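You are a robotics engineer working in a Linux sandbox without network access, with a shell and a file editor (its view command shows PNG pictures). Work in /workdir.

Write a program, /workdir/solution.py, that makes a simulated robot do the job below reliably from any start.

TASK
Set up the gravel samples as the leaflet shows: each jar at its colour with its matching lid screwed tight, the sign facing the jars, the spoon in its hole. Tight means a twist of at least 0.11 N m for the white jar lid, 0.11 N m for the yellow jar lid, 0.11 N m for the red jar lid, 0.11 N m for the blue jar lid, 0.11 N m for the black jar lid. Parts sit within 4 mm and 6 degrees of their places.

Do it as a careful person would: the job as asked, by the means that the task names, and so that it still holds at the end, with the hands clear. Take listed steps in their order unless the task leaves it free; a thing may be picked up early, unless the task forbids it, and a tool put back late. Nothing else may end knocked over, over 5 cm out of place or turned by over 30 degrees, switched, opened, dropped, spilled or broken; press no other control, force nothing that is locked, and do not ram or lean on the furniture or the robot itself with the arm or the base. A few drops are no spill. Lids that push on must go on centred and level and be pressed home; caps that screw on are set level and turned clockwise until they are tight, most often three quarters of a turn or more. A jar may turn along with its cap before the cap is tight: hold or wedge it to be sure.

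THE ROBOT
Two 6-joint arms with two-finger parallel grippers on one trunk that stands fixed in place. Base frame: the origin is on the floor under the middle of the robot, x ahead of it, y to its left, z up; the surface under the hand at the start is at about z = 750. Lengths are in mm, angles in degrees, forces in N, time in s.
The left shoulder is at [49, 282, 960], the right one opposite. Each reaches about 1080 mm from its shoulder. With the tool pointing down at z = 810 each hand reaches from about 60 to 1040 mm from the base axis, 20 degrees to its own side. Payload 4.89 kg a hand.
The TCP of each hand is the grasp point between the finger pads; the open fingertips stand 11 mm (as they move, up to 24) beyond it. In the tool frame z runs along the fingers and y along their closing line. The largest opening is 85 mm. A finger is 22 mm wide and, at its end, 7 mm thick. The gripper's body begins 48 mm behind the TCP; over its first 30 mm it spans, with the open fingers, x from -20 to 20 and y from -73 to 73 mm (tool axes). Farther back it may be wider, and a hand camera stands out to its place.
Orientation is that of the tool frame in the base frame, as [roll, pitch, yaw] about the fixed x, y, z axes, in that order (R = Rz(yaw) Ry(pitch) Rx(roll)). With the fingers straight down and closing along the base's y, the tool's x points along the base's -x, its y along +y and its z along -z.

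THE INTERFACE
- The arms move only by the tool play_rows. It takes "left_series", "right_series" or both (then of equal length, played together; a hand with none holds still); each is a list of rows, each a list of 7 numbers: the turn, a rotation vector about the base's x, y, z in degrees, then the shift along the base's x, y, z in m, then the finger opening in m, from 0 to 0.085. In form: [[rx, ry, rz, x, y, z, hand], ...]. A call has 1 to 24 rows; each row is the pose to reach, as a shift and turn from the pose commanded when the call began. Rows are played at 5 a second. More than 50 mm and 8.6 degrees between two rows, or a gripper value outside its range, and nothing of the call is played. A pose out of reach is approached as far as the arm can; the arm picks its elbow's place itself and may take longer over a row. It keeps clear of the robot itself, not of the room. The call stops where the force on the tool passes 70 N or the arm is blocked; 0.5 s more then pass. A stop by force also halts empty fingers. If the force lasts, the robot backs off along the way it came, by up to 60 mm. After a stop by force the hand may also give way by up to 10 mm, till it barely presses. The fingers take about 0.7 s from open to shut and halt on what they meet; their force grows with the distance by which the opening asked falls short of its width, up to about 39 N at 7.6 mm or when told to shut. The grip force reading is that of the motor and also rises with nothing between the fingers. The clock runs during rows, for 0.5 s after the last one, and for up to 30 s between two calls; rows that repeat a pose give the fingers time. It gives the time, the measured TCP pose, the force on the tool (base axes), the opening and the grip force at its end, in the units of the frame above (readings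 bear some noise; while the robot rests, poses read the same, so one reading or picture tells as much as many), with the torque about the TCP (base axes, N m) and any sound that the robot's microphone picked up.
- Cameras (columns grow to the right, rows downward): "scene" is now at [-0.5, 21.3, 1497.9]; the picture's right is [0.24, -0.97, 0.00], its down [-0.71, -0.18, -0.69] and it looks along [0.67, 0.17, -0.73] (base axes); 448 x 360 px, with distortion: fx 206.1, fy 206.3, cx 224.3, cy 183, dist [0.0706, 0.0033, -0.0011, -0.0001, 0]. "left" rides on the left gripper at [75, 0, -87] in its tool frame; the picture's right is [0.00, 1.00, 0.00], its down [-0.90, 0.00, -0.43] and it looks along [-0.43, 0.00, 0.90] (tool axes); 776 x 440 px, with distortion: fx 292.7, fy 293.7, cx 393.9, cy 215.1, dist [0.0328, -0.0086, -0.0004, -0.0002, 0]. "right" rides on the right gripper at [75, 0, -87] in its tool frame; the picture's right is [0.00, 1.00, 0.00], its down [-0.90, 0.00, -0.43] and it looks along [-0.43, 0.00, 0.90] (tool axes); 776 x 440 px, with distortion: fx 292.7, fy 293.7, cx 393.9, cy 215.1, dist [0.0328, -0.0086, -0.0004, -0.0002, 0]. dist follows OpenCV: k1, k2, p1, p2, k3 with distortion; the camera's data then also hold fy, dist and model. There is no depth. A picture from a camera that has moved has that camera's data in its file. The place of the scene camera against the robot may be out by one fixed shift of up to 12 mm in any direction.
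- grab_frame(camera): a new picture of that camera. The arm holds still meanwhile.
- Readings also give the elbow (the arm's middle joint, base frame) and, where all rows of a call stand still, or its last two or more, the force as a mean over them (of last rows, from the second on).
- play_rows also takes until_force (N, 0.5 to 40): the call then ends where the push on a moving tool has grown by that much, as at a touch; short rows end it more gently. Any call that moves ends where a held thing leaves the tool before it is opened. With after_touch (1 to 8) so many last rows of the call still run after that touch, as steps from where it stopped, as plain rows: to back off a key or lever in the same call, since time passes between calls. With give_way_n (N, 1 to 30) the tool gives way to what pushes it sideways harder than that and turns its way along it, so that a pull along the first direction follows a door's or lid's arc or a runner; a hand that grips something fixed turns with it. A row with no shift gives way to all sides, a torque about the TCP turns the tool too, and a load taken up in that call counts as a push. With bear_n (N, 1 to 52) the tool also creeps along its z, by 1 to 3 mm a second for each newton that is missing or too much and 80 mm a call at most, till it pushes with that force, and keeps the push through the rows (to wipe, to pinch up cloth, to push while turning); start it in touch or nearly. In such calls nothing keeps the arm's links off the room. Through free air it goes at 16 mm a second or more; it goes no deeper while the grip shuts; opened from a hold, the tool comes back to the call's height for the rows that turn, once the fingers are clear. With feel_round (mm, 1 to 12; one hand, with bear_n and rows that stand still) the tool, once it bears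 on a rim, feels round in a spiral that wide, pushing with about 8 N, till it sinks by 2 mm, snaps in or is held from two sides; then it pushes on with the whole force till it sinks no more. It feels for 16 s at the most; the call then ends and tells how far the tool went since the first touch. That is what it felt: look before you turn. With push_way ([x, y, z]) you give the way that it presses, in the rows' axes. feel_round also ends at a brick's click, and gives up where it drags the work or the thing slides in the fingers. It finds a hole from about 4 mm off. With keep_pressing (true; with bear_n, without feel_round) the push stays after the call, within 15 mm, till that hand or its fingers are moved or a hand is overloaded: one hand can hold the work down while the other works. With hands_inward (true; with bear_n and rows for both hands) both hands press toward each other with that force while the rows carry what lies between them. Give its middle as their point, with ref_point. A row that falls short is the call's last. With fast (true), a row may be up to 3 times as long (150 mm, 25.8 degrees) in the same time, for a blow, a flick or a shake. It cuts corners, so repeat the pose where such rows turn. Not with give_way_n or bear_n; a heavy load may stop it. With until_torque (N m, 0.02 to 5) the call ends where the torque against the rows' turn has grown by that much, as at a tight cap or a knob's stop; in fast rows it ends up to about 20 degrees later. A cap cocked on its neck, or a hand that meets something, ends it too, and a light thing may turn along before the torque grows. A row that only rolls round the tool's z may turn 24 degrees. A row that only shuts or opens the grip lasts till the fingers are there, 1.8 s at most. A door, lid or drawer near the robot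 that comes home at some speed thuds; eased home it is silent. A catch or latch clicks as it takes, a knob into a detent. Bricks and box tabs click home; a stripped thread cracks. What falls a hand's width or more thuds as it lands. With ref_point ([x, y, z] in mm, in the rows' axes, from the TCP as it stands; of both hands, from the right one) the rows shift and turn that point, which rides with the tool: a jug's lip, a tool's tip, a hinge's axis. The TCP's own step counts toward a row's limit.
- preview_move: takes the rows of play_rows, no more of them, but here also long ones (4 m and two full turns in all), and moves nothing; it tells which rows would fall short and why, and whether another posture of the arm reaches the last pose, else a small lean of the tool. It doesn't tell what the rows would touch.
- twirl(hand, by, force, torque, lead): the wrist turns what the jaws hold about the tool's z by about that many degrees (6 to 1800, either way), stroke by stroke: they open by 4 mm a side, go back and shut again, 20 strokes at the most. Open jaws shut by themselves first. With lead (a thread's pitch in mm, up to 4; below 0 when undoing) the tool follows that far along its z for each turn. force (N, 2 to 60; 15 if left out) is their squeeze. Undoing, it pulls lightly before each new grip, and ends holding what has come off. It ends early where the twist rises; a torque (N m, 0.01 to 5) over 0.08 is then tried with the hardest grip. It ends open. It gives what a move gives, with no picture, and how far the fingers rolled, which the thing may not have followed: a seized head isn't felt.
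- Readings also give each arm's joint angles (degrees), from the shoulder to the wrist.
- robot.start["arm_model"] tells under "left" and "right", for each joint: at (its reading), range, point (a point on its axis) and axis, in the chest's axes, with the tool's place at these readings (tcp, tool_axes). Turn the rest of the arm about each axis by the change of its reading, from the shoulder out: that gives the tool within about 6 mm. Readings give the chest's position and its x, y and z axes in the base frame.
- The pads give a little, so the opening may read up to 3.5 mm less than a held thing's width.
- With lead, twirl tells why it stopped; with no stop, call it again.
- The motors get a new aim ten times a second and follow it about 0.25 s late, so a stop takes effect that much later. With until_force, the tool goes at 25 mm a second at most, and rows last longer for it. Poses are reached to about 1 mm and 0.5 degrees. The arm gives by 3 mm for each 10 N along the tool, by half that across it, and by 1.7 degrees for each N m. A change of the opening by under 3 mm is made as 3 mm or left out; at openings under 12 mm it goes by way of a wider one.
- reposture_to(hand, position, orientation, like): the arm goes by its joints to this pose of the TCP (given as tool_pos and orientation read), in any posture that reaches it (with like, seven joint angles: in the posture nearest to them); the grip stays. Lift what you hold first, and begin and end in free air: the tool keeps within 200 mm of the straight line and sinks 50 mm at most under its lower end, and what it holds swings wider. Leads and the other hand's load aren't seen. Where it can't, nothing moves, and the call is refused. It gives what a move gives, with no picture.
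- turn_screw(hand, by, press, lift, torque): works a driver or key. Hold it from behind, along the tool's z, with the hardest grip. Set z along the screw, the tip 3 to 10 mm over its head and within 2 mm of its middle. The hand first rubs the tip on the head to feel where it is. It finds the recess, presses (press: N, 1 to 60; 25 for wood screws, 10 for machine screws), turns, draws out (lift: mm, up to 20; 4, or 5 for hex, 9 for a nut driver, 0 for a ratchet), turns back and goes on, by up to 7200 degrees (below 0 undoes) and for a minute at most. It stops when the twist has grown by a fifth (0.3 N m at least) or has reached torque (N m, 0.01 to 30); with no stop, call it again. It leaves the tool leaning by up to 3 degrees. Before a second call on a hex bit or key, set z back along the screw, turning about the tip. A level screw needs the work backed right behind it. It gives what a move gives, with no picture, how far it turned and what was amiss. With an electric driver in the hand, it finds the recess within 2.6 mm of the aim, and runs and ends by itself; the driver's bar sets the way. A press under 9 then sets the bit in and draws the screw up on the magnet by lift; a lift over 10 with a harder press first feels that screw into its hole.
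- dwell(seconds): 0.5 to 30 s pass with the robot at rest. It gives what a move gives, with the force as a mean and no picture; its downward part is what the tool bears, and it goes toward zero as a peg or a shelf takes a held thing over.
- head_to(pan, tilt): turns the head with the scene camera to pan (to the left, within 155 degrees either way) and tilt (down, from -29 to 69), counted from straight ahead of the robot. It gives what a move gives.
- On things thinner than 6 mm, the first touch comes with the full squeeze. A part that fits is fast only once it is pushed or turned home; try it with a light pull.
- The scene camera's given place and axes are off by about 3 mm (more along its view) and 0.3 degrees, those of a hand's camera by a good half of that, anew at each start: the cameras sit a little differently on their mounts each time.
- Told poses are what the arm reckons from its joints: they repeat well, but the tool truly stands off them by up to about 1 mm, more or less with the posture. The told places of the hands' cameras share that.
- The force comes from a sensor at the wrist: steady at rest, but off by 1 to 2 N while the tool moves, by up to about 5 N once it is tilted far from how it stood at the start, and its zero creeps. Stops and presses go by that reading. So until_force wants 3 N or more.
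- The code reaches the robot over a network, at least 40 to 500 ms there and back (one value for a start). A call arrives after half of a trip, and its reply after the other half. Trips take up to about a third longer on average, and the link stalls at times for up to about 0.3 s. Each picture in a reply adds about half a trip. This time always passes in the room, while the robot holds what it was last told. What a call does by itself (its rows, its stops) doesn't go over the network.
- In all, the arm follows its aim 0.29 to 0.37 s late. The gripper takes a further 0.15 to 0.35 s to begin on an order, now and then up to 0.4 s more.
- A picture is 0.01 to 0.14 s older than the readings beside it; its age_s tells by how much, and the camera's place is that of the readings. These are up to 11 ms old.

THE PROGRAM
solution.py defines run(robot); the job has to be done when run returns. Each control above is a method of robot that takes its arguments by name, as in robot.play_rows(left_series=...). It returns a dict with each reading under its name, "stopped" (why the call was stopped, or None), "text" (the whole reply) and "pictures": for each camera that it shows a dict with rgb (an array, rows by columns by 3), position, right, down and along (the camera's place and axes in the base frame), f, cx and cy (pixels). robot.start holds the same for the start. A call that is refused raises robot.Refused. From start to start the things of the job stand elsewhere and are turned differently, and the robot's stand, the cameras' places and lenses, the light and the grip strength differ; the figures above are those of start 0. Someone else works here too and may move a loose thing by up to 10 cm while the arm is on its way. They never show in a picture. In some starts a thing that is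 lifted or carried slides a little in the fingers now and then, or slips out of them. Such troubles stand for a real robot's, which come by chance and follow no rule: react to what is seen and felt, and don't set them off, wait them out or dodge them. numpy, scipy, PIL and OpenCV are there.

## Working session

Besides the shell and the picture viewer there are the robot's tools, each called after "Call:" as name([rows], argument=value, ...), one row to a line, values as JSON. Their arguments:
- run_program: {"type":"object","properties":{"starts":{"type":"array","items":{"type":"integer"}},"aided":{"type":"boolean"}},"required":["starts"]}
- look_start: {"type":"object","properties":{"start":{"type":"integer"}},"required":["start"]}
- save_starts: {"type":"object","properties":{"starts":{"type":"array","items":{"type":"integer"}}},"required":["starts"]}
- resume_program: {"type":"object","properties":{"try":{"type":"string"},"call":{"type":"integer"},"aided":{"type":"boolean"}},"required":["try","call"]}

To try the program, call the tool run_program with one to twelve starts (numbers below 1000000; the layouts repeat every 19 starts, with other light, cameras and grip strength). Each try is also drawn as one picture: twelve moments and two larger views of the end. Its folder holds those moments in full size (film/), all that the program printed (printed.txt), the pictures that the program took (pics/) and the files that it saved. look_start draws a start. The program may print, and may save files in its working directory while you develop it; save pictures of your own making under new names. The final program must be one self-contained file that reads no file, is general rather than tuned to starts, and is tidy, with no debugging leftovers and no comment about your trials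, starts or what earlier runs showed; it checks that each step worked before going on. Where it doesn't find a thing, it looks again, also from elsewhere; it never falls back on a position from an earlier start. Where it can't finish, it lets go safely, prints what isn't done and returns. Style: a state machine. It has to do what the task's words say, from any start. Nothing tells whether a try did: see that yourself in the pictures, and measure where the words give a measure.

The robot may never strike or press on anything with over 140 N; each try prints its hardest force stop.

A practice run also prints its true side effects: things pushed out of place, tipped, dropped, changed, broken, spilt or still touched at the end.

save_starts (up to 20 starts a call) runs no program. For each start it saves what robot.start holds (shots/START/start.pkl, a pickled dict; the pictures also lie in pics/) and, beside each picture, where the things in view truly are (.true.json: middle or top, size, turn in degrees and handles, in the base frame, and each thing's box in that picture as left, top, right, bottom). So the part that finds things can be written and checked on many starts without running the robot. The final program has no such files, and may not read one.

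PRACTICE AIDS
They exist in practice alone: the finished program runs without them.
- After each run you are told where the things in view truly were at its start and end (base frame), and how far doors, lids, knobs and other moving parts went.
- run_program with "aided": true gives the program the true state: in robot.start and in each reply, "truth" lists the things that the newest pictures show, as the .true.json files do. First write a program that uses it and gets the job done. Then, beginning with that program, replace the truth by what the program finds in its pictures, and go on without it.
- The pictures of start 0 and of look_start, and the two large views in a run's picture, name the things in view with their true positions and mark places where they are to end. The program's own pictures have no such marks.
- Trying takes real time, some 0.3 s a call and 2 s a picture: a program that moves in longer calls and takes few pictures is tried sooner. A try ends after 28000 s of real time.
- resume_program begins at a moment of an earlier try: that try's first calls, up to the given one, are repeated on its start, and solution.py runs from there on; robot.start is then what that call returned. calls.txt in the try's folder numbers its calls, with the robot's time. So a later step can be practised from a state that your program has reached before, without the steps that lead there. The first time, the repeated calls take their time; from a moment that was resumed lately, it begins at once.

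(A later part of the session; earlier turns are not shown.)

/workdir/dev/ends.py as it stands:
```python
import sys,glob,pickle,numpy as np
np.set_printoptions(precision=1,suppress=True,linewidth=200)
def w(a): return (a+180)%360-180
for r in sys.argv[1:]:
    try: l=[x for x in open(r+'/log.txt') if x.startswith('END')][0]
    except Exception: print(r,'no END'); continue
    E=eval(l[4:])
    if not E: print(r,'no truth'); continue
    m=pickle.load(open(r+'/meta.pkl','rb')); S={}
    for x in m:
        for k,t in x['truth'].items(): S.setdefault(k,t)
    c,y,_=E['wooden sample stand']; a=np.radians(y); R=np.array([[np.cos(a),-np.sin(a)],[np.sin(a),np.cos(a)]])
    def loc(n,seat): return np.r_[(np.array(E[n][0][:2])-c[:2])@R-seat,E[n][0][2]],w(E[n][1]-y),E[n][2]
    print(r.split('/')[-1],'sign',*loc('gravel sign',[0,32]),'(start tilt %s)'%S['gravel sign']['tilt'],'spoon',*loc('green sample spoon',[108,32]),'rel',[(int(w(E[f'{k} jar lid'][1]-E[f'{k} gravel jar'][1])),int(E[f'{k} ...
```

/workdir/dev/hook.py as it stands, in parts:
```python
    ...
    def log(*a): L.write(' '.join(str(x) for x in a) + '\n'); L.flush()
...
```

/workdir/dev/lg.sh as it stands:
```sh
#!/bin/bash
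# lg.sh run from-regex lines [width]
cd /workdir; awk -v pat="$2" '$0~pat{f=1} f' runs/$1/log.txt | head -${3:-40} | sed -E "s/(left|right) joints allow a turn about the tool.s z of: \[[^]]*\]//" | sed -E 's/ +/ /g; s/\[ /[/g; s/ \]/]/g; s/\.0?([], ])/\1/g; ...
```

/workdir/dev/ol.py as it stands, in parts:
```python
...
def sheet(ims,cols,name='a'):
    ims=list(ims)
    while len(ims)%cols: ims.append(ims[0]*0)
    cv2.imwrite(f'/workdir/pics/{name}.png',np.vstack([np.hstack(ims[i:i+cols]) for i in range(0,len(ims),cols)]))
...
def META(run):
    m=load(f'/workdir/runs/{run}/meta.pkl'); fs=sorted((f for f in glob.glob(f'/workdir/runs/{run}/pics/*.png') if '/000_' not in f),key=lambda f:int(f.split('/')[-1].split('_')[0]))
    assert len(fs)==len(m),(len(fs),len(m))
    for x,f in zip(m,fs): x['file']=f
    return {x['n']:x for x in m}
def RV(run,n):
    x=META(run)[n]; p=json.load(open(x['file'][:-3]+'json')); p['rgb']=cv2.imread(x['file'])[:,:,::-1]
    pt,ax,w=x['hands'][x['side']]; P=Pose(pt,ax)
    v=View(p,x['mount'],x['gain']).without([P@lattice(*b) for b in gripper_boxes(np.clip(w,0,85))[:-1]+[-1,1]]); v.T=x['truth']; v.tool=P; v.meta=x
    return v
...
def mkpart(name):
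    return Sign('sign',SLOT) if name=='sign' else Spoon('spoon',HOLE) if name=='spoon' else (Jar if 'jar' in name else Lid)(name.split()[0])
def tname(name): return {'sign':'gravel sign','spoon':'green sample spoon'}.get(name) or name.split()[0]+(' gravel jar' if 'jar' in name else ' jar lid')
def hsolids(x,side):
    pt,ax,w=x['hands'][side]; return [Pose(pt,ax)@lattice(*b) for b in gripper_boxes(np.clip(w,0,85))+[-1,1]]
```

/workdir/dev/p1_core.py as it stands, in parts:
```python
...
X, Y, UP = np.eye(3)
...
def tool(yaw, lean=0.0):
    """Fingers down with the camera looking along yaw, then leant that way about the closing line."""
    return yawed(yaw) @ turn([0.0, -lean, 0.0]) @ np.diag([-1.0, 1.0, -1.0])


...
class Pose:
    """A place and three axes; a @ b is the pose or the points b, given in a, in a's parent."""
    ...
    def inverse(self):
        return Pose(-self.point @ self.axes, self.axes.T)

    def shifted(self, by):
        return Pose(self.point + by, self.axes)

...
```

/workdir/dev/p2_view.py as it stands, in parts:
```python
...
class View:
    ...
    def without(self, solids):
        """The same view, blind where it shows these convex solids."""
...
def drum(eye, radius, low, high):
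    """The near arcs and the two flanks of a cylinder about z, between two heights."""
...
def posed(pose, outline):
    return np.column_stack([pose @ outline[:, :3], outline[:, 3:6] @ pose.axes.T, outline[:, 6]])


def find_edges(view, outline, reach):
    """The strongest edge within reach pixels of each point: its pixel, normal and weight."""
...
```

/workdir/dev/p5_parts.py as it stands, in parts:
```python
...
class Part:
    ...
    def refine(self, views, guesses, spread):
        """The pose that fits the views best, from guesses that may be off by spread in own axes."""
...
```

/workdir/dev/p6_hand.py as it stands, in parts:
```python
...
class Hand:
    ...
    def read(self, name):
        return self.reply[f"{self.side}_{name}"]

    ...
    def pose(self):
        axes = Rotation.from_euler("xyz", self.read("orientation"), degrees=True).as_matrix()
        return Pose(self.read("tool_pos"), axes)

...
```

```bash
cd /workdir && python3 dev/ends.py runs/019*
```

```text
019_start10 sign [ -1.   0. 820.] 0.0 0 (start tilt 3) spoon [  0.  -0. 810.] -1.0 0 rel [(-81, 825), (-81, 825), (-82, 825), (-81, 825), (-100, 825)]
019_start11 sign [ -0.2  -0.9 820. ] 0.0 0 (start tilt 3) spoon [  0.1  -0.1 810. ] 0.0 0 rel [(-104, 825), (-75, 825), (-81, 825), (-81, 825), (-105, 825)]
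019_start12 sign [ -0.6  -0.  820. ] 0.0 0 (start tilt 3) spoon [  0.4   0.9 810. ] 0.0 0 rel [(-80, 825), (-84, 825), (-79, 825), (-81, 825), (-100, 825)]
019_start13 sign [  0.  -1. 820.] 0.0 0 (start tilt 3) spoon [  0.  -0. 810.] 0.0 0 rel [(-120, 825), (-85, 825), (-80, 825), (-76, 825), (-99, 825)]
019_start5 sign [ -1.   0. 820.] 0.0 0 (start tilt 3) spoon [  1.  -0. 810.] 0.0 0 rel [(-74, 825), (-80, 825), (-81, 825), (-80, 825), (-101, 825)]
019_start7 sign [ -0.6  -0.  820. ] 0.0 0 (start tilt 3) spoon [ -0.6   0.9 810. ] 0.0 0 rel [(-81, 825), (-79, 825), (-81, 825), (-80, 825), (-105, 825)]
019_start8 sign [ -1.6  -0.  820. ] 0.0 0 (start tilt 3) spoon [ -0.6   0.9 810. ] 0.0 0 rel [(-90, 825), (-82, 825), (-81, 825), (-78, 825), (-100, 825)]
019_start9 sign [ -1.  -4. 820.] 0.0 4 (start tilt 3) spoon [  0.  -0. 810.] -1.0 0 rel [(-81, 825), (-79, 825), (-72, 825), (-80, 825), (-100, 825)]
```

```bash
cd /workdir && sed -n 535,580p runs/019_start13/log.txt > /tmp/x; mkdir -p runs/tmp; cp /tmp/x runs/tmp/log.txt; dev/lg.sh tmp . 60 200; rm -r runs/tmp
```

```text
 321 look left
 STAND met 1.00 [721.3 118.1 -90.2] err [0.3 -0.9 -0.2]
 STAND met 0.77 [719.4 118.4 -90.1] err [-1.6 -0.6 -0.1]
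 FIT sign 1 met 0.48 [754.2 116.3 906.5] d [2.9 0.5 -1.8] [0.1 -1 0.2] err [-1.8 0.3 22.5] tilt 0
 FIT sign 13 met 0.59 [754.2 116.1 902.8] d [2.8 0.5 -1.5] [0.1 -0.8 0.2] err [-1.8 0.1 18.8] tilt 0
== insert sign call 321 t727.7
 322 t735.3 r 12r [0.8 -0.1 0.2 -2.9 1.4 -53 0] {force: 5} > [752.4 119.2 907.2] [-179.8 10.7 -89.9] F [-0.2 -0.3 -0.4] M [0.03, 0.02, -0.02] w 2.8 28.8 
 323 t736.6 r 2r [0 0 0 -0.3 0.5 0 0] > [752.4 119.3 907.2] [-179.8 10.7 -89.9] F [0 -0.3 -0.4] M [0.05, 0.05, -0.01] w 2.8 28.6 
 324 t737.9 r 2r [0 0 0 -0.3 0.5 0 0] > [752.3 120.4 907.2] [-179.8 10.7 -89.9] F [0.5 0.1 0.2] M [-0.02, 0.08, 0.02] w 2.8 28.5 
 325 t739.2 r 2r [0 0 0 -0.3 -0.4 0 0] > [751 120.4 907] [-179.7 10.7 -89.9] F [0.2 -0.6 -0.1] M [0.06, 0.04, 0.01] w 2.8 28.5 
 326 t741.6 r 20r [0 0 0 0 0 -39 0] {force: 4} > [751.4 120.4 896.8] [-179.7 10.6 -89.9] F [0.5 -0.1 1.9] M [-0.14, 0.05, 0.02] w 2.8 29 stopped in row 8 (right hand): TOUCH; the commanded pose now li
 327 t743 r 2r [0 0 0 0 0 10.8 0] > [751.7 119.5 907.3] [-179.8 11.1 -89.9] F [0.7 -0.1 -0.4] M [-0.01, 0.1, 0.02] w 2.8 28.5 
 328 t744.3 r 2r [0 0 0 1 -0.3 0 0] > [752.3 119.6 907.5] [-179.9 11.1 -90] F [0.4 -0.5 -0.2] M [0.06, 0.13, -0.01] w 2.8 28.9 
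 329 t745.6 r 2r [0 0 0 0.7 -0.4 0 0] > [753.4 118.7 907.4] [-180 11.1 -90] F [-0.5 -0.7 -0.4] M [0.14, 0.1, -0.03] w 2.8 29.1 
 330 t748 r 20r [0 0 0 0 0 -39 0] {force: 4} > [753 119.5 897.4] [-179.8 10.9 -89.9] F [-0.4 -0.2 1.4] M [-0.05, 0.01, -0.01] w 2.8 28.9 stopped in row 8 (right hand): TOUCH; the commanded pose now li
 331 t749.4 r 2r [0 0 0 0 0 10.5 0] > [752.8 119.5 907.8] [-179.9 11.1 -89.9] F [-0.3 0.1 -0.6] M [-0.02, -0.01, -0.04] w 2.8 28.5 
 332 t750.7 r 2r [0 0 0 -1.3 -0.3 0 0] > [751.8 119.3 907.6] [-179.8 11.1 -89.9] F [0.2 -0.2 -0.3] M [0.03, 0.04, 0] w 2.8 28.9 
 333 t752 r 2r [0 0 0 -0.7 -0.2 0 0] > [751.5 118.7 907.6] [-179.8 11.1 -89.9] F [0.3 -0.2 -0.4] M [0.03, 0.06, 0] w 2.8 28.8 
 334 t753.3 r 2r [0 0 0 -0.4 0.3 0 0] > [751.4 118.8 907.6] [-179.8 11.1 -89.9] F [0.1 -0.3 -0.5] M [0.04, 0.03, 0] w 2.8 29 
 335 t755.6 r 20r [0 0 0 0 0 -39 0] {force: 4} > [751.1 118.8 897.4] [-179.8 11 -89.9] F [0.6 -0.5 0.8] M [0.04, 0.06, 0.04] w 2.8 28.8 stopped in row 8 (right hand): TOUCH; the commanded pose now lie
 336 t756.9 r 2r [0 0 0 0 0 10.5 0] > [751.2 118.9 907.5] [-179.8 11.1 -89.9] F [-0.3 0 -0.1] M [-0.01, -0.03, -0.02] w 2.8 28.3 
 337 t758.2 r 2r [0 0 0 0.6 -0.9 0 0] > [751.5 117.9 907.6] [-179.8 11.1 -89.9] F [-0.4 -0.2 -0.6] M [0.03, -0.04, -0.02] w 2.8 28.9 
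 338 t760.7 r 20r [0 0 0 0 0 -39 0] {force: 4} > [751.4 117.6 897.2] [-179.8 10.9 -89.9] F [0.1 -0.3 1] M [-0.01, -0.01, 0.01] w 2.8 28.6 stopped in row 9 (right hand): TOUCH; the commanded pose now l
 339 t762 r 2r [0 0 0 0 0 10.7 0] > [751.2 118 907.5] [-179.8 11.1 -89.9] F [0.2 -0.1 -0.3] M [0.01, 0.04, 0] w 2.8 28.8 
 340 t763.3 r 2r [0 0 0 0.6 1.9 0 0] > [751.9 120 907.5] [-179.8 11.1 -89.9] F [0.1 -0.9 -0.3] M [0.12, 0.05, 0.01] w 2.8 28.4 
 341 t765.8 r 20r [0 0 0 0 0 -39 0] {force: 4} > [752.1 120 897] [-179.8 10.9 -89.9] F [0.2 0 1.4] M [-0.12, 0.03, 0.01] w 2.8 28.8 stopped in row 9 (right hand): TOUCH; the commanded pose now lies on
 342 t767.1 r 2r [0 0 0 0 0 11 0] > [752.1 120.2 908] [-179.8 11.1 -89.9] F [0.1 0 -0.3] M [-0.01, 0.02, -0.01] w 2.8 29.6 
!! Trouble it doesnt go in
== recover sign call 342 t767.1
 343 t769.5 l 7r [4.3 39.8 11.5 -32.3 262.5 -6.3 85] > [539.5 419.9 1002.6] [-179.7 0.1 179.8] F [-0.1 -0.4 -1] M [0.08, 0, 0.02] w 85.2 0 
== carry sign call 343 t769.5
 344 t771.4 r 5r [-0.1 0.3 -0.3 0.5 -0.9 53.7 0] > [752.6 119 961.4] [179.9 10.5 -90.5] F [0.4 -0.5 -0.2] M [0.06, 0.07, 0.02] w 2.8 29.1 
== align sign call 344 t771.4
 345 t773.7 l 7r [-4 -39.8 -11.3 30.4 -262.7 6.3 85] > [570 156.9 1009.2] [179.8 40.1 168.4] F [-2.1 -0.4 -2.1] M [0.05, -0.41, 0.09] w 85.2 0 
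 346 look right
 347 look left
 STAND met 1.00 [721.6 118.1 -90.2] err [0.6 -0.9 -0.2]
 STAND met 0.80 [719.5 118.5 -90] err [-1.5 -0.5 -0]
 FIT sign 1 met 0.57 [751.7 117.6 907.3] d [-0 0.3 -0.9] [-0 0 0] err [-1.3 -0.4 22.3] tilt 0
 FIT sign 13 met 0.87 [751.6 117.2 885.6] d [-0.6 0.1 -18.6] [-0.1 0.8 0.1] err [-1.4 -0.8 0.6] tilt 0
== insert sign call 347 t773.7
 348 t779.8 r 15r [-0.3 -0.1 0.2 -0.3 1.7 -32.1 0] {force: 5} > [752.3 120.5 929.7] [179.9 10.5 -90.5] F [0.1 -0.4 -0.2] M [0.03, 0.01, 0] w 2.8 28.4 
 349 t781.1 r 2r [0 0 0 0.3 -0.5 0 0] > [752.3 120.5 929.8] [179.9 10.6 -90.5] F [0 -0.4 0.3] M [0.03, 0, 0.01] w 2.8 28.3 
 350 t782.4 r 2r [0 0 0 0.2 -0.7 0 0] > [752.6 119.5 929.5] [179.9 10.6 -90.5] F [0.1 -0.1 0.2] M [-0.01, 0.01, 0.01] w 2.8 28.7 
 351 t786.5 r 20r [0 0 0 0 0 -39 0] {force: 4} > [752.3 119.8 903.7] [180 10.4 -90.4] F [0.2 -0.1 1.3] M [-0.06, -0.01, 0.03] w 2.8 28.3 stopped in row 17 (right hand): TOUCH; the commanded pose now l
== release sign call 351 t786.5
```

```bash
cd /workdir && cat > dev/ln.sh <<'E'
#!/bin/bash
# ln.sh run from to [width]
cd /workdir; sed -n $2,$3p runs/$1/log.txt | sed -E "s/(left|right) joints allow a turn about the tool.s z of: \[[^]]*\]//" | sed -E 's/ +/ /g; s/\[ /[/g; s/ \]/]/g; s/\.0?([], ])/\1/g; s/stopped: //; s/until_//g; s/; the commanded pose.*//; s/stopped in row/row/; s/ \((left|right) hand\)//' | tr -d "'" | cut -c1-${4:-190}
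E
chmod +x dev/ln.sh; dev/ln.sh 019_start5 533 585 170 | grep -v ' 2r '; echo; dev/ln.sh 019_start8 222 275 220 | grep -v ' 2r '
```

```text
 321 t728.9 r 12r [-34.3 19.2 51.1 51.4 34.7 -21.4 36] > [838.4 -369.3 898.8] [179.7 0 -92.1] F [0.6 0.1 0.5] M [-0.01, 0.08, 0.04] w 36.4 0.1 
 322 t731.9 r 10r [-0 -0.3 0 -0.6 0.1 -47.8 36] {force: 5} > [837.5 -369.4 851.5] [179.7 0 -92.1] F [0.7 0.2 0] M [-0.02, 0.08, 0.02] w 36.4 0 
 324 t735.8 r 3r [0 0 0 0 0 0 0] > [838.3 -369.4 851.5] [-179.9 0 -92.1] F [0.1 -0.1 0.5] M [0, 0.12, 0.01] w 8.2 32.7 
 325 t737.6 r 4r [0 0 0 0 0 25 0] > [838.4 -368.8 876.2] [-179.8 0 -92.1] F [0.5 0.4 -0.7] M [-0.05, 0.07, 0] w 8.2 33 
== carry spoon call 325 t737.6
 326 t742.2 r 18r [0 0.2 1.7 -133.8 224.3 67.3 0] > [704.5 -144.5 943.8] [179.8 -0.3 -90.3] F [0.7 -0.6 -0.2] M [0.08, 0.07, 0.02] w 8.2 32.6 
== align spoon call 326 t742.2
 327 look right
 328 look left
 STAND met 1.00 [673.1 -35.5 -90.4] err [2.1 -0.5 -0.4]
 STAND met 0.90 [671 -35.5 -90.4] err [0 -0.5 -0.4]
 FIT spoon 1 met 0.83 [703.9 -145.1 898.3] d [0.8 0.6 0.5] [0.5 -0.2 0] err [-1.1 -1.1 0.3] tilt 0
== insert spoon call 328 t742.2
 329 t747.1 r 13r [0.5 0.3 -0.1 -1.3 0.9 -55.8 0] {force: 5} > [703.1 -143.4 888.1] [179.8 0.2 -90.3] F [0.7 0 0.4] M [0.01, 0.09, 0.01] w 8.2 32.8 
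 330 t749.9 r 20r [0 0 0 0 0 -39 0] {force: 4} > [703.1 -143.7 874.4] [179.8 0.1 -90.3] F [1.4 -0.6 0.6] M [0.02, 0.16, 0.02] w 8.2 32.6 row 10: TOUCH
 333 t755.6 r 20r [0 0 0 0 0 -39 0] {force: 4} > [704.2 -143.6 875.4] [179.4 0.2 -90.3] F [0.1 -0.3 1.6] M [0.06, 0.05, 0.01] w 8.2 32.2 row 10: TOUCH
 337 t762.9 r 20r [0 0 0 0 0 -39 0] {force: 4} > [701.9 -143.6 874.7] [179.4 0.2 -90.3] F [0.9 -0.5 0.1] M [0.02, 0.09, 0.03] w 8.2 32.9 row 10: TOUCH
 342 t771.3 r 20r [0 0 0 0 0 -39 0] {force: 4} > [703.9 -145.1 874.6] [179.4 0.2 -90.3] F [0.7 0.5 0.6] M [-0.05, 0.11, 0.02] w 8.2 32.9 row 9: TOUCH
 347 t779.9 r 20r [0 0 0 0 0 -39 0] {force: 4} > [704.1 -141.9 875.8] [179.4 0.2 -90.3] F [0.2 -0.5 1.4] M [0.07, 0.09, 0.04] w 8.2 32.7 row 10: TOUCH
!! Trouble it doesnt go in
== recover spoon call 348 t781.3
 349 t784.8 l 12r [8.2 39.3 23.1 5.6 487.8 -5.7 85] > [539.5 420 1003.3] [-179.9 0.2 -180] F [-0.4 -0.8 0.4] M [0.14, -0.05, 0] w 85.3 0.1 
== carry spoon call 349 t784.8
 350 t787.8 r 10r [0 -0.1 -0.1 -0.6 -1.4 54.2 0] > [702.8 -143.3 942.9] [179.4 0.2 -90.3] F [0.3 -0.4 0.3] M [0.08, 0.02, 0] w 8.2 33.1 
== align spoon call 350 t787.8
 351 t791.2 l 12r [-8.4 -39.2 -23.4 -6.2 -487.1 5.6 85] > [533.8 -67.5 1008.4] [179.9 39.7 155.6] F [-0.4 2.3 2] M [-0.21, 0.19, -0.17] w 85.3 0 
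 352 look right
 353 look left
 STAND met 1.00 [673 -35.9 -90.3] err [2 -0.9 -0.3]
 STAND met 0.88 [670.7 -35.4 -90.4] err [-0.3 -0.4 -0.4]
 FIT spoon 1 met 0.75 [701.6 -143.5 897.4] d [-0.2 -0.2 -0] [0.1 0.3 -0] err [-1.4 -0.5 0.4] tilt 0
== insert spoon call 353 t791.2
 354 t796 r 12r [-0.2 0 -0.1 0.5 0.1 -54.9 0] {force: 5} > [703.7 -143.6 888.3] [179.4 0.2 -90.3] F [0 0.4 -0.4] M [-0.05, -0.01, 0.03] w 8.2 32.5 
 355 t798.8 r 20r [0 0 0 0 0 -39 0] {force: 4} > [703.5 -143.5 874.7] [179.4 0.2 -90.3] F [0.3 0 1.2] M [0, 0.11, 0.03] w 8.2 33.1 row 10: TOUCH

== carry white jar call 127 t304.8
 128 t308.3 l 12r [0.1 0.1 -1.7 -168.4 -117.3 66.9 25] > [663.8 232.3 905.1] [-179.8 -0.2 89.7] F [0.2 0.4 -0.9] M [-0.06, 0.05, -0.01] w 32.9 27.9 
== align white jar call 128 t308.3
 129 look left
 130 look right
 STAND met 0.98 [670.3 136.4 -90.2] err [0.3 0.4 -0.2]
 STAND met 0.82 [671 135.1 -90.3] err [1 -0.9 -0.3]
 FIT white jar 1 met 0.52 [664.6 233.7 882.6] d [1.2 -0.4 2] [0 -0 0] err [0.6 1.7 26.6] tilt 1
 FIT white jar 13 met 0.89 [664.5 233.3 873.4] d [0.8 -0.3 -3.2] [0 -0 0] err [0.5 1.3 17.4] tilt 1
== insert white jar call 130 t308.3
 131 t313.6 l 12r [-0.2 -0.2 -0 0.9 -2.1 -47.4 25] {force: 5} > [664.6 230.7 857.5] [-179.9 0.1 89.7] F [-0.3 1.1 -0.3] M [0.05, -0.05, 0] w 32.9 27.6 
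 132 t316.8 l 20r [0 0 0 0 0 -39 25] {force: 4} > [664.7 230.8 842.6] [-179.9 0.3 89.7] F [-0.1 0 0.7] M [-0.01, 0.03, 0] w 32.9 28.3 row 11: TOUCH
 133 t334.6 l 3r [0 0 0 0 0 0 25] {bear_n: 8, feel_round: 4} > [665.1 229.9 842.6] [-179.9 -0.4 90.2] F [-1 4.7 7.1] M [0.15, 0.07, -0.03] w 32.9 27 the left tool went since the first touch: [0.3, -0.8, 0]
 138 t344.1 l 20r [0 0 0 0 0 -39 25] {force: 4} > [665.3 230.9 842.6] [180 0.1 89.7] F [-0.4 0.3 0.9] M [-0.03, -0.05, 0] w 32.9 27.3 row 10: TOUCH
 139 t361.9 l 3r [0 0 0 0 0 0 25] {bear_n: 8, feel_round: 4} > [661.9 231.5 842.3] [179.9 0.4 91.1] F [0.1 0 8.3] M [-0.09, 0.02, -0.01] w 32.9 27.2 the left tool went since the first touch: [-3.5, 0.6, -0.4]
 143 t369.3 l 20r [0 0 0 0 0 -39 25] {force: 4} > [663.3 230.7 842.2] [-179.9 0.2 91.1] F [-0.3 0.1 0.9] M [-0.04, -0.01, 0] w 32.9 27.6 row 9: TOUCH
 144 t387.1 l 3r [0 0 0 0 0 0 25] {bear_n: 8, feel_round: 4} > [659.9 231.5 841.5] [179.9 0.3 91.7] F [0.1 -0.2 7.5] M [-0.11, -0.01, 0] w 32.9 27.4 the left tool went since the first touch: [-3.7, 0.8, -0.7]
 149 t396.1 l 20r [0 0 0 0 0 -39 25] {force: 4} > [665.9 229.2 841.4] [180 0 91.7] F [-0.2 0.3 1.1] M [-0.05, -0.01, 0] w 32.9 27.7 row 9: TOUCH
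 150 t413.9 l 3r [0 0 0 0 0 0 25] {bear_n: 8, feel_round: 4} > [663.2 231.8 840.5] [-179.6 0.4 91.8] F [-3.7 -2.1 9.3] M [-0.03, 0.26, 0.03] w 32.4 26.1 the left tool went since the first touch: [-2.4, 2.7, -1]
 155 t422.9 l 20r [0 0 0 0 0 -39 25] {force: 4} > [665 231.5 840.8] [180 0.2 91.7] F [-0.2 0 0.2] M [-0.02, -0.05, 0] w 32.4 26.9 row 9: TOUCH
 156 t440.7 l 3r [0 0 0 0 0 0 25] {bear_n: 8, feel_round: 4} > [665.4 231.2 840.4] [179.9 -0.1 91.3] F [0.2 4 6.4] M [0.07, 0.04, 0.04] w 32.4 26.8 the left tool went since the first touch: [0.2, -0.3, -0.3]
!! Trouble it doesnt go in
== recover white jar call 157 t442.2
 158 t445.9 r 13r [-16.5 37.6 -45.9 0.6 -514.4 -6.2 85] > [539.6 -419.8 1003.3] [180 0.1 -179.8] F [0 0.5 -0.7] M [-0.09, 0.01, 0] w 85.2 0 
== carry white jar call 158 t445.9
 159 t448 l 5r [-0.2 0.1 -2.5 0.1 -0.4 59.9 25] > [665 229.7 912.6] [-179.8 0.4 89.6] F [0 0.5 -1.4] M [-0.06, -0.01, -0.02] w 32.4 26.2 
== align white jar call 159 t448.0
 160 t451.8 r 13r [16.7 -37.5 45.5 1 513.6 5.6 85] > [540.5 93.3 1008.2] [179.8 39.9 -132.5] F [-1.5 0.2 0.5] M [-0.05, -0.12, -0.09] w 85.2 0 
 161 look left
 162 look right
 STAND met 0.99 [668.8 137.8 -90.5] err [-0.2 0.8 0.5]
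 STAND met 0.81 [669.6 136.2 -90.7] err [0.6 -0.8 0.3]
 FIT white jar 1 met 0.70 [665.3 228.9 878.1] d [-1.4 0.4 -2.8] [-0 -0 -0] err [0.3 -1.1 13.1] tilt 0
 FIT white jar 13 met 0.79 [665.3 229.1 865.1] d [-1.2 0.4 -11.8] [-0 -0.1 -0] err [0.3 -0.9 0.1] tilt 0
== insert white jar call 162 t451.8
 163 t458.5 l 12r [0.3 -0.2 -0.3 -0.8 3.1 -52.1 25] {force: 5} > [664.7 233.4 861] [179.8 -0.2 89.6] F [-0.7 0.1 -0.5] M [-0.01, -0.09, 0.01] w 32.4 26.9 
```

```bash
cd /workdir && python3 -c "
exec(open('dev/ol.py').read())
ims=[cv2.imread(META(r)[n]['file'])[::-1,::-1] for r,n in (('019_start8',129),('019_start8',130),('019_start13',320),('019_start13',321),('019_start5',327),('019_start5',328))]
sheet(ims,2)
"; dev/ln.sh 019_start5 585 610 170 | grep -v ' 2r '; dev/ln.sh 019_start8 212 222 170
```

```text
 360 t807.4 r 20r [0 0 0 0 0 -39 0] {force: 4} > [704 -143.4 875.1] [179.4 0.2 -90.3] F [0.5 0.2 0.4] M [-0.03, 0.17, 0.03] w 8.2 32.5 row 10: TOUCH
 363 t813.1 r 20r [0 0 0 0 0 -39 0] {force: 4} > [702.6 -143.7 874.2] [179.4 0.2 -90.3] F [0.5 -0.3 -0.1] M [0, 0.07, 0.02] w 8.2 32.9 row 10: TOUCH
 368 t823.8 r 20r [0 0 0 0 0 -39 0] {force: 4} > [703.1 -145.4 855.7] [179.4 0.2 -90.3] F [-0.1 0.2 0.8] M [-0.02, -0.04, 0.03] w 8.2 32.8 row 20: TOUCH
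== release spoon call 368 t823.8
 369 t826 r 3r [0 0 0 0 0 0 17.8] > [703.1 -145.4 855.7] [179.4 0.2 -90.3] F [0 0.1 0.1] M [-0.02, -0.02, 0.03] w 17.7 0.1 
 370 t828.6 r 8r [0 0 0 0 0 80 17.8] > [703 -145.3 935.5] [179.4 0.2 -90.3] F [1.4 0 -0.1] M [0.01, 0.17, -0.02] w 17.7 0.1 
== check spoon call 370 t828.6
 371 t830.2 l 3r [-0.2 -0.2 -12 18.7 34 0.5 85] > [552.2 -33.4 1008.9] [-179.7 40.1 143.8] F [-1 2.4 1.5] M [-0.2, 0.05, -0.13] w 85.3 0 
 372 look left
 STAND met 0.96 [672.9 -36.3 -90.3] err [1.9 -1.3 -0.3]
 FIT spoon 2 met 1.00 [703.6 -145 809] d [0.3 0 -0.5] [0.8 0.3 0.1] err [0.6 -1 -1] tilt 0
== choose spoon call 372 t830.2
== inspect call 372 t830.2
 373 t834.3 l 12r [12.9 38.6 34.8 -12.2 453.3 -5.9 85] > [540.6 420.7 1002.8] [179.9 -0.2 179.8] F [-0.3 -0.5 0.4] M [0.1, -0.03, 0] w 85.3 0 
 374 t837.5 r 11r [33.2 -22.1 -62.7 -123.7 66 27.6 85] > [578.8 -79.1 963.2] [179.9 38.2 -155.5] F [2.2 -2.7 -2.4] M [0.43, 0.03, 0.29] w 85.3 0.1 
 375 look right
 376 t840.3 r 6r [-0.1 0.2 -39.9 -5.2 70 -0.1 85] > [574.5 -8.9 962.7] [-179.8 37.6 164.8] F [0.7 -1.8 -1.9] M [0.15, -0.11, 0.13] w 85.3 0 
 377 look right
 STAND met 1.00 [671.3 -35.4 -90.1] err [0.3 -0.4 -0.1]
 FIT white jar 37 met 0.82 [832.5 349.4 789] d [-0.3 0.8 -0] [-0 0 0] err [0.5 -0.6 -0] tilt 0
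== grasp white jar call 120 t291.2
 121 t293.6 l 2r [0.1 0.1 -0 -11 -2 0.5 62] > [832.1 348.7 858] [179.9 0.1 91.6] F [-0.1 0.2 0] M [-0.01, -0.02, -0.02] w 61.9 0 
 122 t296.8 l 10r [0.1 0.1 -0 0.4 0.7 -45 62] {force: 5} > [833 349.5 813.3] [179.9 0.1 91.6] F [-0.3 0.1 0.9] M [0, -0.03, 0.01] w 61.9 0.1 
 123 t298.3 l 2r [0 0 0 -0.5 0 0 62] > [833 349.5 813.6] [179.9 0.1 91.6] F [-0.3 0 0.6] M [0, -0.04, 0] w 61.9 0 
 124 t299.9 l 2r [0 0 0 -0.5 0 0 62] > [832 349.4 813.5] [179.9 0.1 91.6] F [-0.3 0.2 0.8] M [-0.02, -0.03, -0.01] w 61.9 0 
 125 look left
 FIT white jar 1 met 0.85 [832.6 349.4 789] d [0 0.1 -0] [-0 -0 -0] err [0.6 -0.6 -0] tilt 0
 126 t302.9 l 3r [0 0 0 0 0 0 25] > [832.1 349.4 813.5] [179.9 0.1 91.6] F [-0.3 -0.2 0.6] M [0.04, -0.07, 0] w 37.9 34.6 
 127 t304.8 l 4r [0 0 0 0 0 25 25] > [832.2 349.7 838.6] [179.9 0.1 91.6] F [0.1 -0.2 0.2] M [0, -0.02, -0.02] w 32.9 25.9 
== carry white jar call 127 t304.8
```

View /workdir/pics/a.png

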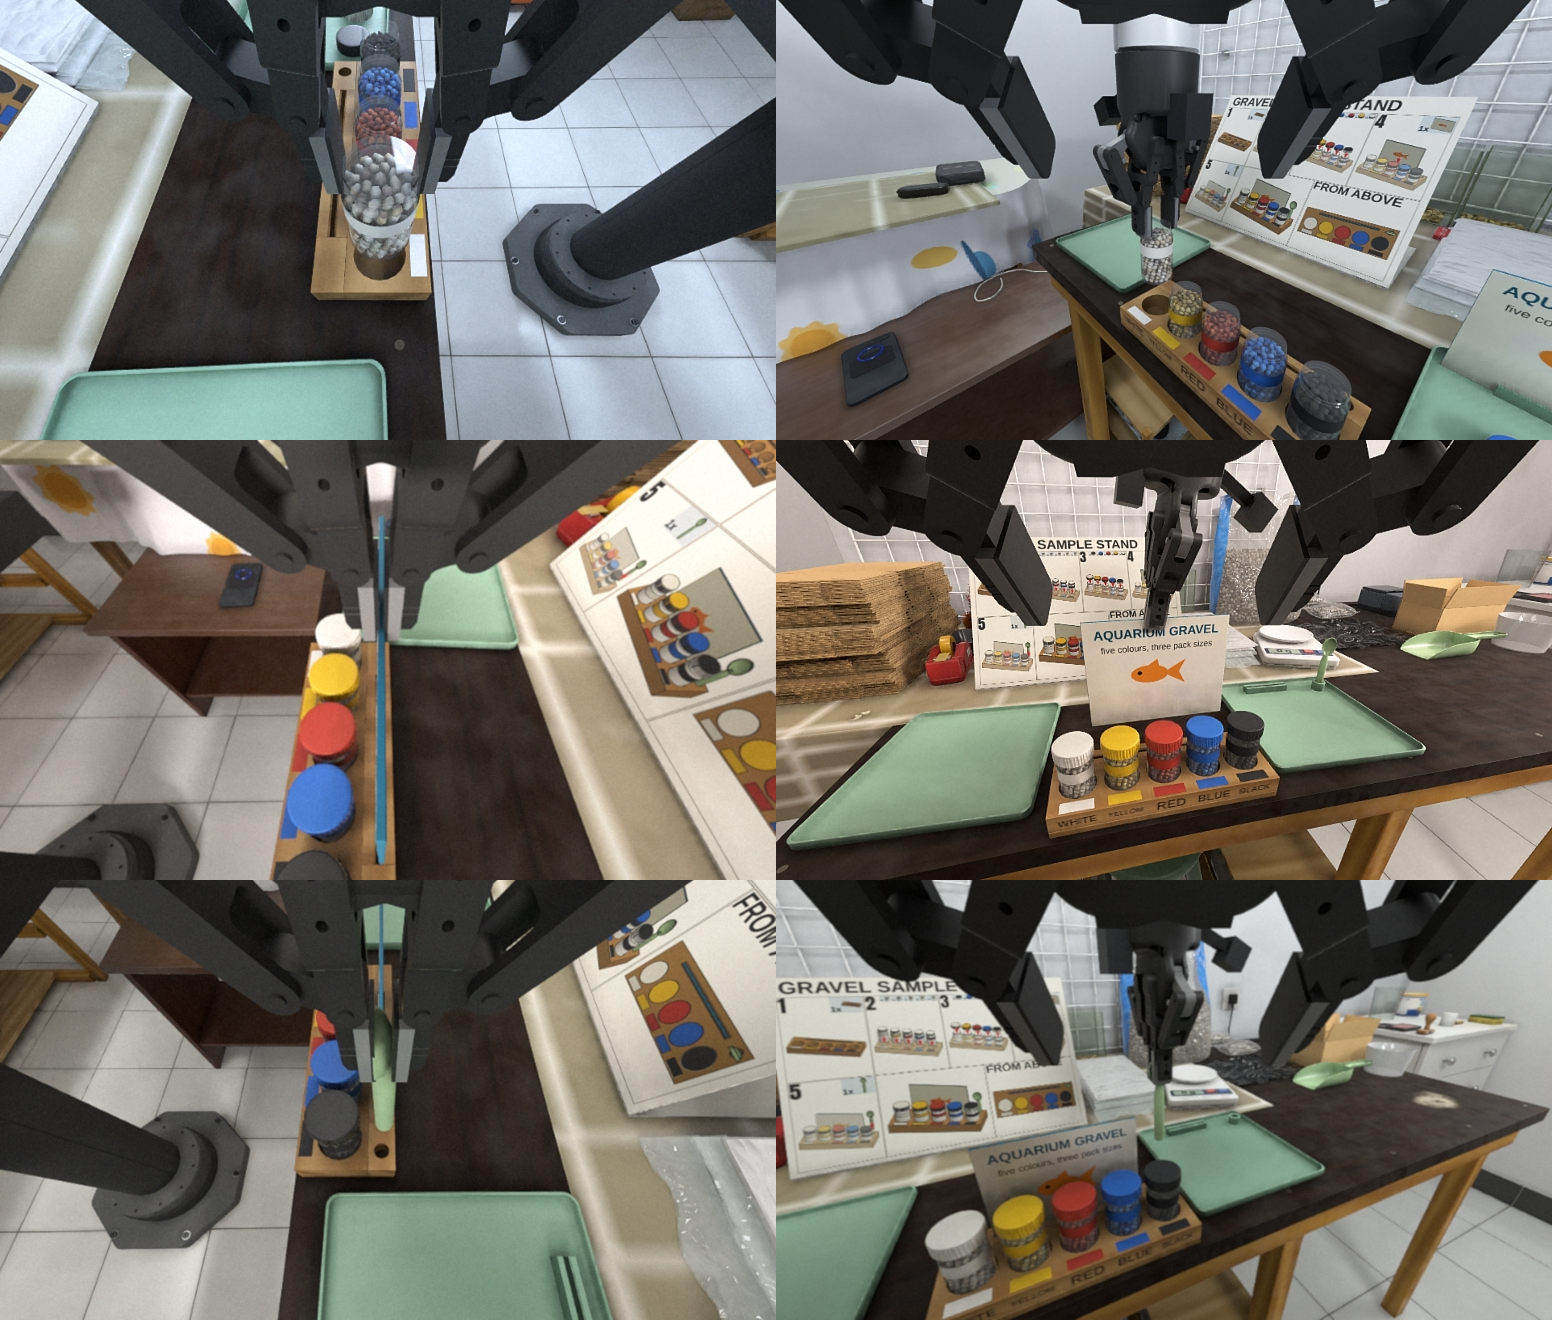

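```bash
cd /workdir && cat > dev/t20.py <<'E'
exec(open('dev/ol.py').read())
# plainness of the jar's band against a shift along its axis
def plain(views,pose):
    s=n=0
    for v in views:
        o=posed(pose,drum(pose.inverse()@v.eye,19.2,43.0,44.6)[0]); _,_,w,seen=find_edges(v,o,1); s+=w.sum(); n+=seen.sum()
    return 1-s/max(n,1)
for run in ['019_start8','019_start13','019_start5','019_start10']:
    M=META(run); ns=[n for n in M if M[n]['state']=='align' and 'jar' in M[n]['part']]
    for a,b in zip(ns[::2],ns[1::2]):
        x=M[a]; own=RV(run,a); oth=RV(run,b).without(hsolids(x,x['side'])); p=mkpart(x['part'])
        t=oth.T[tname(x['part'])]; true=Pose(np.array(t['centre'])-35*UP,(own.tool@Pose(*x['in_hand'])).axes)
        out=[]
        for d in (-26,-18,-12,-7,0,7,12,18,26):
            po,met=p.refine([own,oth],[true.shifted(d*UP)],p.held_spread); out.append('%3.0f:%.2f/%.2f'%(po.point[2]-true.point[2],met,plain([own,oth],po)))
        print(run[4:],x['part'][:4],*out)
E
python3 dev/t20.py
```

```text
start8 blac -29:0.40/0.53 -21:0.47/0.49 -13:0.43/0.43  -9:0.59/0.45   1:0.83/0.94   6:0.15/0.86  14:0.35/0.62  17:0.50/0.91  24:0.30/0.23
start8 blue -25:0.45/0.39 -18:0.47/0.34 -13:0.42/0.58  -6:0.55/0.48   1:0.83/0.99   2:0.67/0.98  14:0.50/0.65  18:0.35/0.69  26:0.35/0.25
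start8 red  -25:0.53/0.31 -20:0.44/0.27 -12:0.59/0.56 -12:0.59/0.60   1:1.00/0.96   2:0.86/0.96  16:0.45/0.80  18:0.40/0.84  26:0.20/0.22
start8 yell -23:0.50/0.39 -20:0.48/0.46 -12:0.55/0.44 -10:0.31/0.63   1:1.00/0.97   8:0.25/0.33  13:0.55/0.62  17:0.25/0.61  26:0.20/0.30
start8 whit -28:0.51/0.44 -19:0.38/0.42 -13:0.51/0.46  -0:0.70/0.87  -0:0.70/0.87   7:0.26/0.43  14:0.62/0.54  14:0.61/0.54  27:0.50/0.50
start8 whit -27:0.41/0.33 -13:0.50/0.39 -13:0.59/0.38 -13:0.59/0.40   1:0.68/0.89  11:0.72/0.52  14:0.60/0.42  14:0.60/0.45  23:0.45/0.47
start13 blac -25:0.48/0.61 -17:0.51/0.45 -14:0.32/0.57  -8:0.55/0.54  -1:0.71/0.95   9:0.20/0.62  12:0.35/0.70  20:0.35/0.91  25:0.35/0.50
start13 blue -26:0.55/0.54 -16:0.52/0.31 -12:0.54/0.35  -7:0.56/0.39  -1:0.76/0.98  10:0.30/0.89  12:0.20/0.59  18:0.35/0.52  28:0.40/0.24
start13 red  -27:0.60/0.36 -15:0.61/0.43 -13:0.51/0.43  -8:0.33/0.35  -1:0.80/0.97   7:0.20/0.78  15:0.50/0.54  19:0.30/0.78  24:0.30/0.20
start13 yell -26:0.50/0.40 -15:0.57/0.51  -7:0.53/0.39  -4:0.55/0.52  -1:0.92/0.98  10:0.20/0.71  14:0.45/0.52  18:0.20/0.79  23:0.35/0.20
start13 whit -25:0.44/0.50 -14:0.52/0.48 -13:0.38/0.42  -2:0.48/0.55  -1:0.84/0.92  10:0.55/0.86  12:0.65/0.56  21:0.25/0.38  25:0.35/0.39
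start5 blac -30:0.33/0.60 -20:0.46/0.60 -12:0.44/0.51 -10:0.48/0.51   1:0.78/0.93   1:0.83/0.94  15:0.30/0.68  18:0.40/0.82  26:0.40/0.56
start5 blue -32:0.61/0.48 -18:0.47/0.44 -13:0.58/0.48  -8:0.58/0.41   1:0.78/0.93   1:0.78/0.97  10:0.25/0.57  19:0.40/0.61  25:0.30/0.53
start5 red  -32:0.61/0.53 -18:0.49/0.60 -12:0.46/0.53  -6:0.41/0.40   1:0.87/0.98   1:0.43/0.93  15:0.55/0.75  18:0.35/0.78  25:0.40/0.28
start5 yell -32:0.52/0.57 -18:0.50/0.50 -13:0.61/0.29  -4:0.25/0.67   0:1.00/0.99   9:0.25/0.61  12:0.60/0.53  16:0.50/0.70  24:0.25/0.46
start5 whit -28:0.48/0.39 -14:0.57/0.51 -13:0.54/0.38  -3:0.57/0.64   0:0.84/0.99   4:0.85/0.98  10:0.30/0.33  17:0.50/0.53  27:0.35/0.59
start10 blac -30:0.50/0.60 -22:0.37/0.57 -14:0.53/0.62 -13:0.53/0.65  -1:0.83/0.98   7:0.15/0.71  14:0.35/0.68  21:0.40/0.76  25:0.20/0.29
start10 blue -29:0.51/0.36 -20:0.42/0.44 -14:0.55/0.56  -7:0.31/0.27  -0:0.88/0.98   6:0.30/0.87  13:0.55/0.92  19:0.30/0.67  26:0.30/0.29
start10 red  -28:0.39/0.49 -19:0.50/0.46 -13:0.51/0.29  -9:0.42/0.57   0:0.92/0.99   9:0.20/0.61  14:0.55/0.72  18:0.30/0.73  26:0.20/0.27
start10 yell -28:0.52/0.31 -18:0.47/0.42 -13:0.70/0.42  -5:0.34/0.41   0:1.00/0.99   6:0.25/0.78  13:0.55/0.50  19:0.35/0.79  24:0.20/0.25
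start10 whit -24:0.40/0.37 -19:0.57/0.51 -13:0.53/0.26  -5:0.28/0.58   0:0.89/0.92   8:0.36/0.34  13:0.65/0.52  18:0.30/0.69  23:0.45/0.44
```

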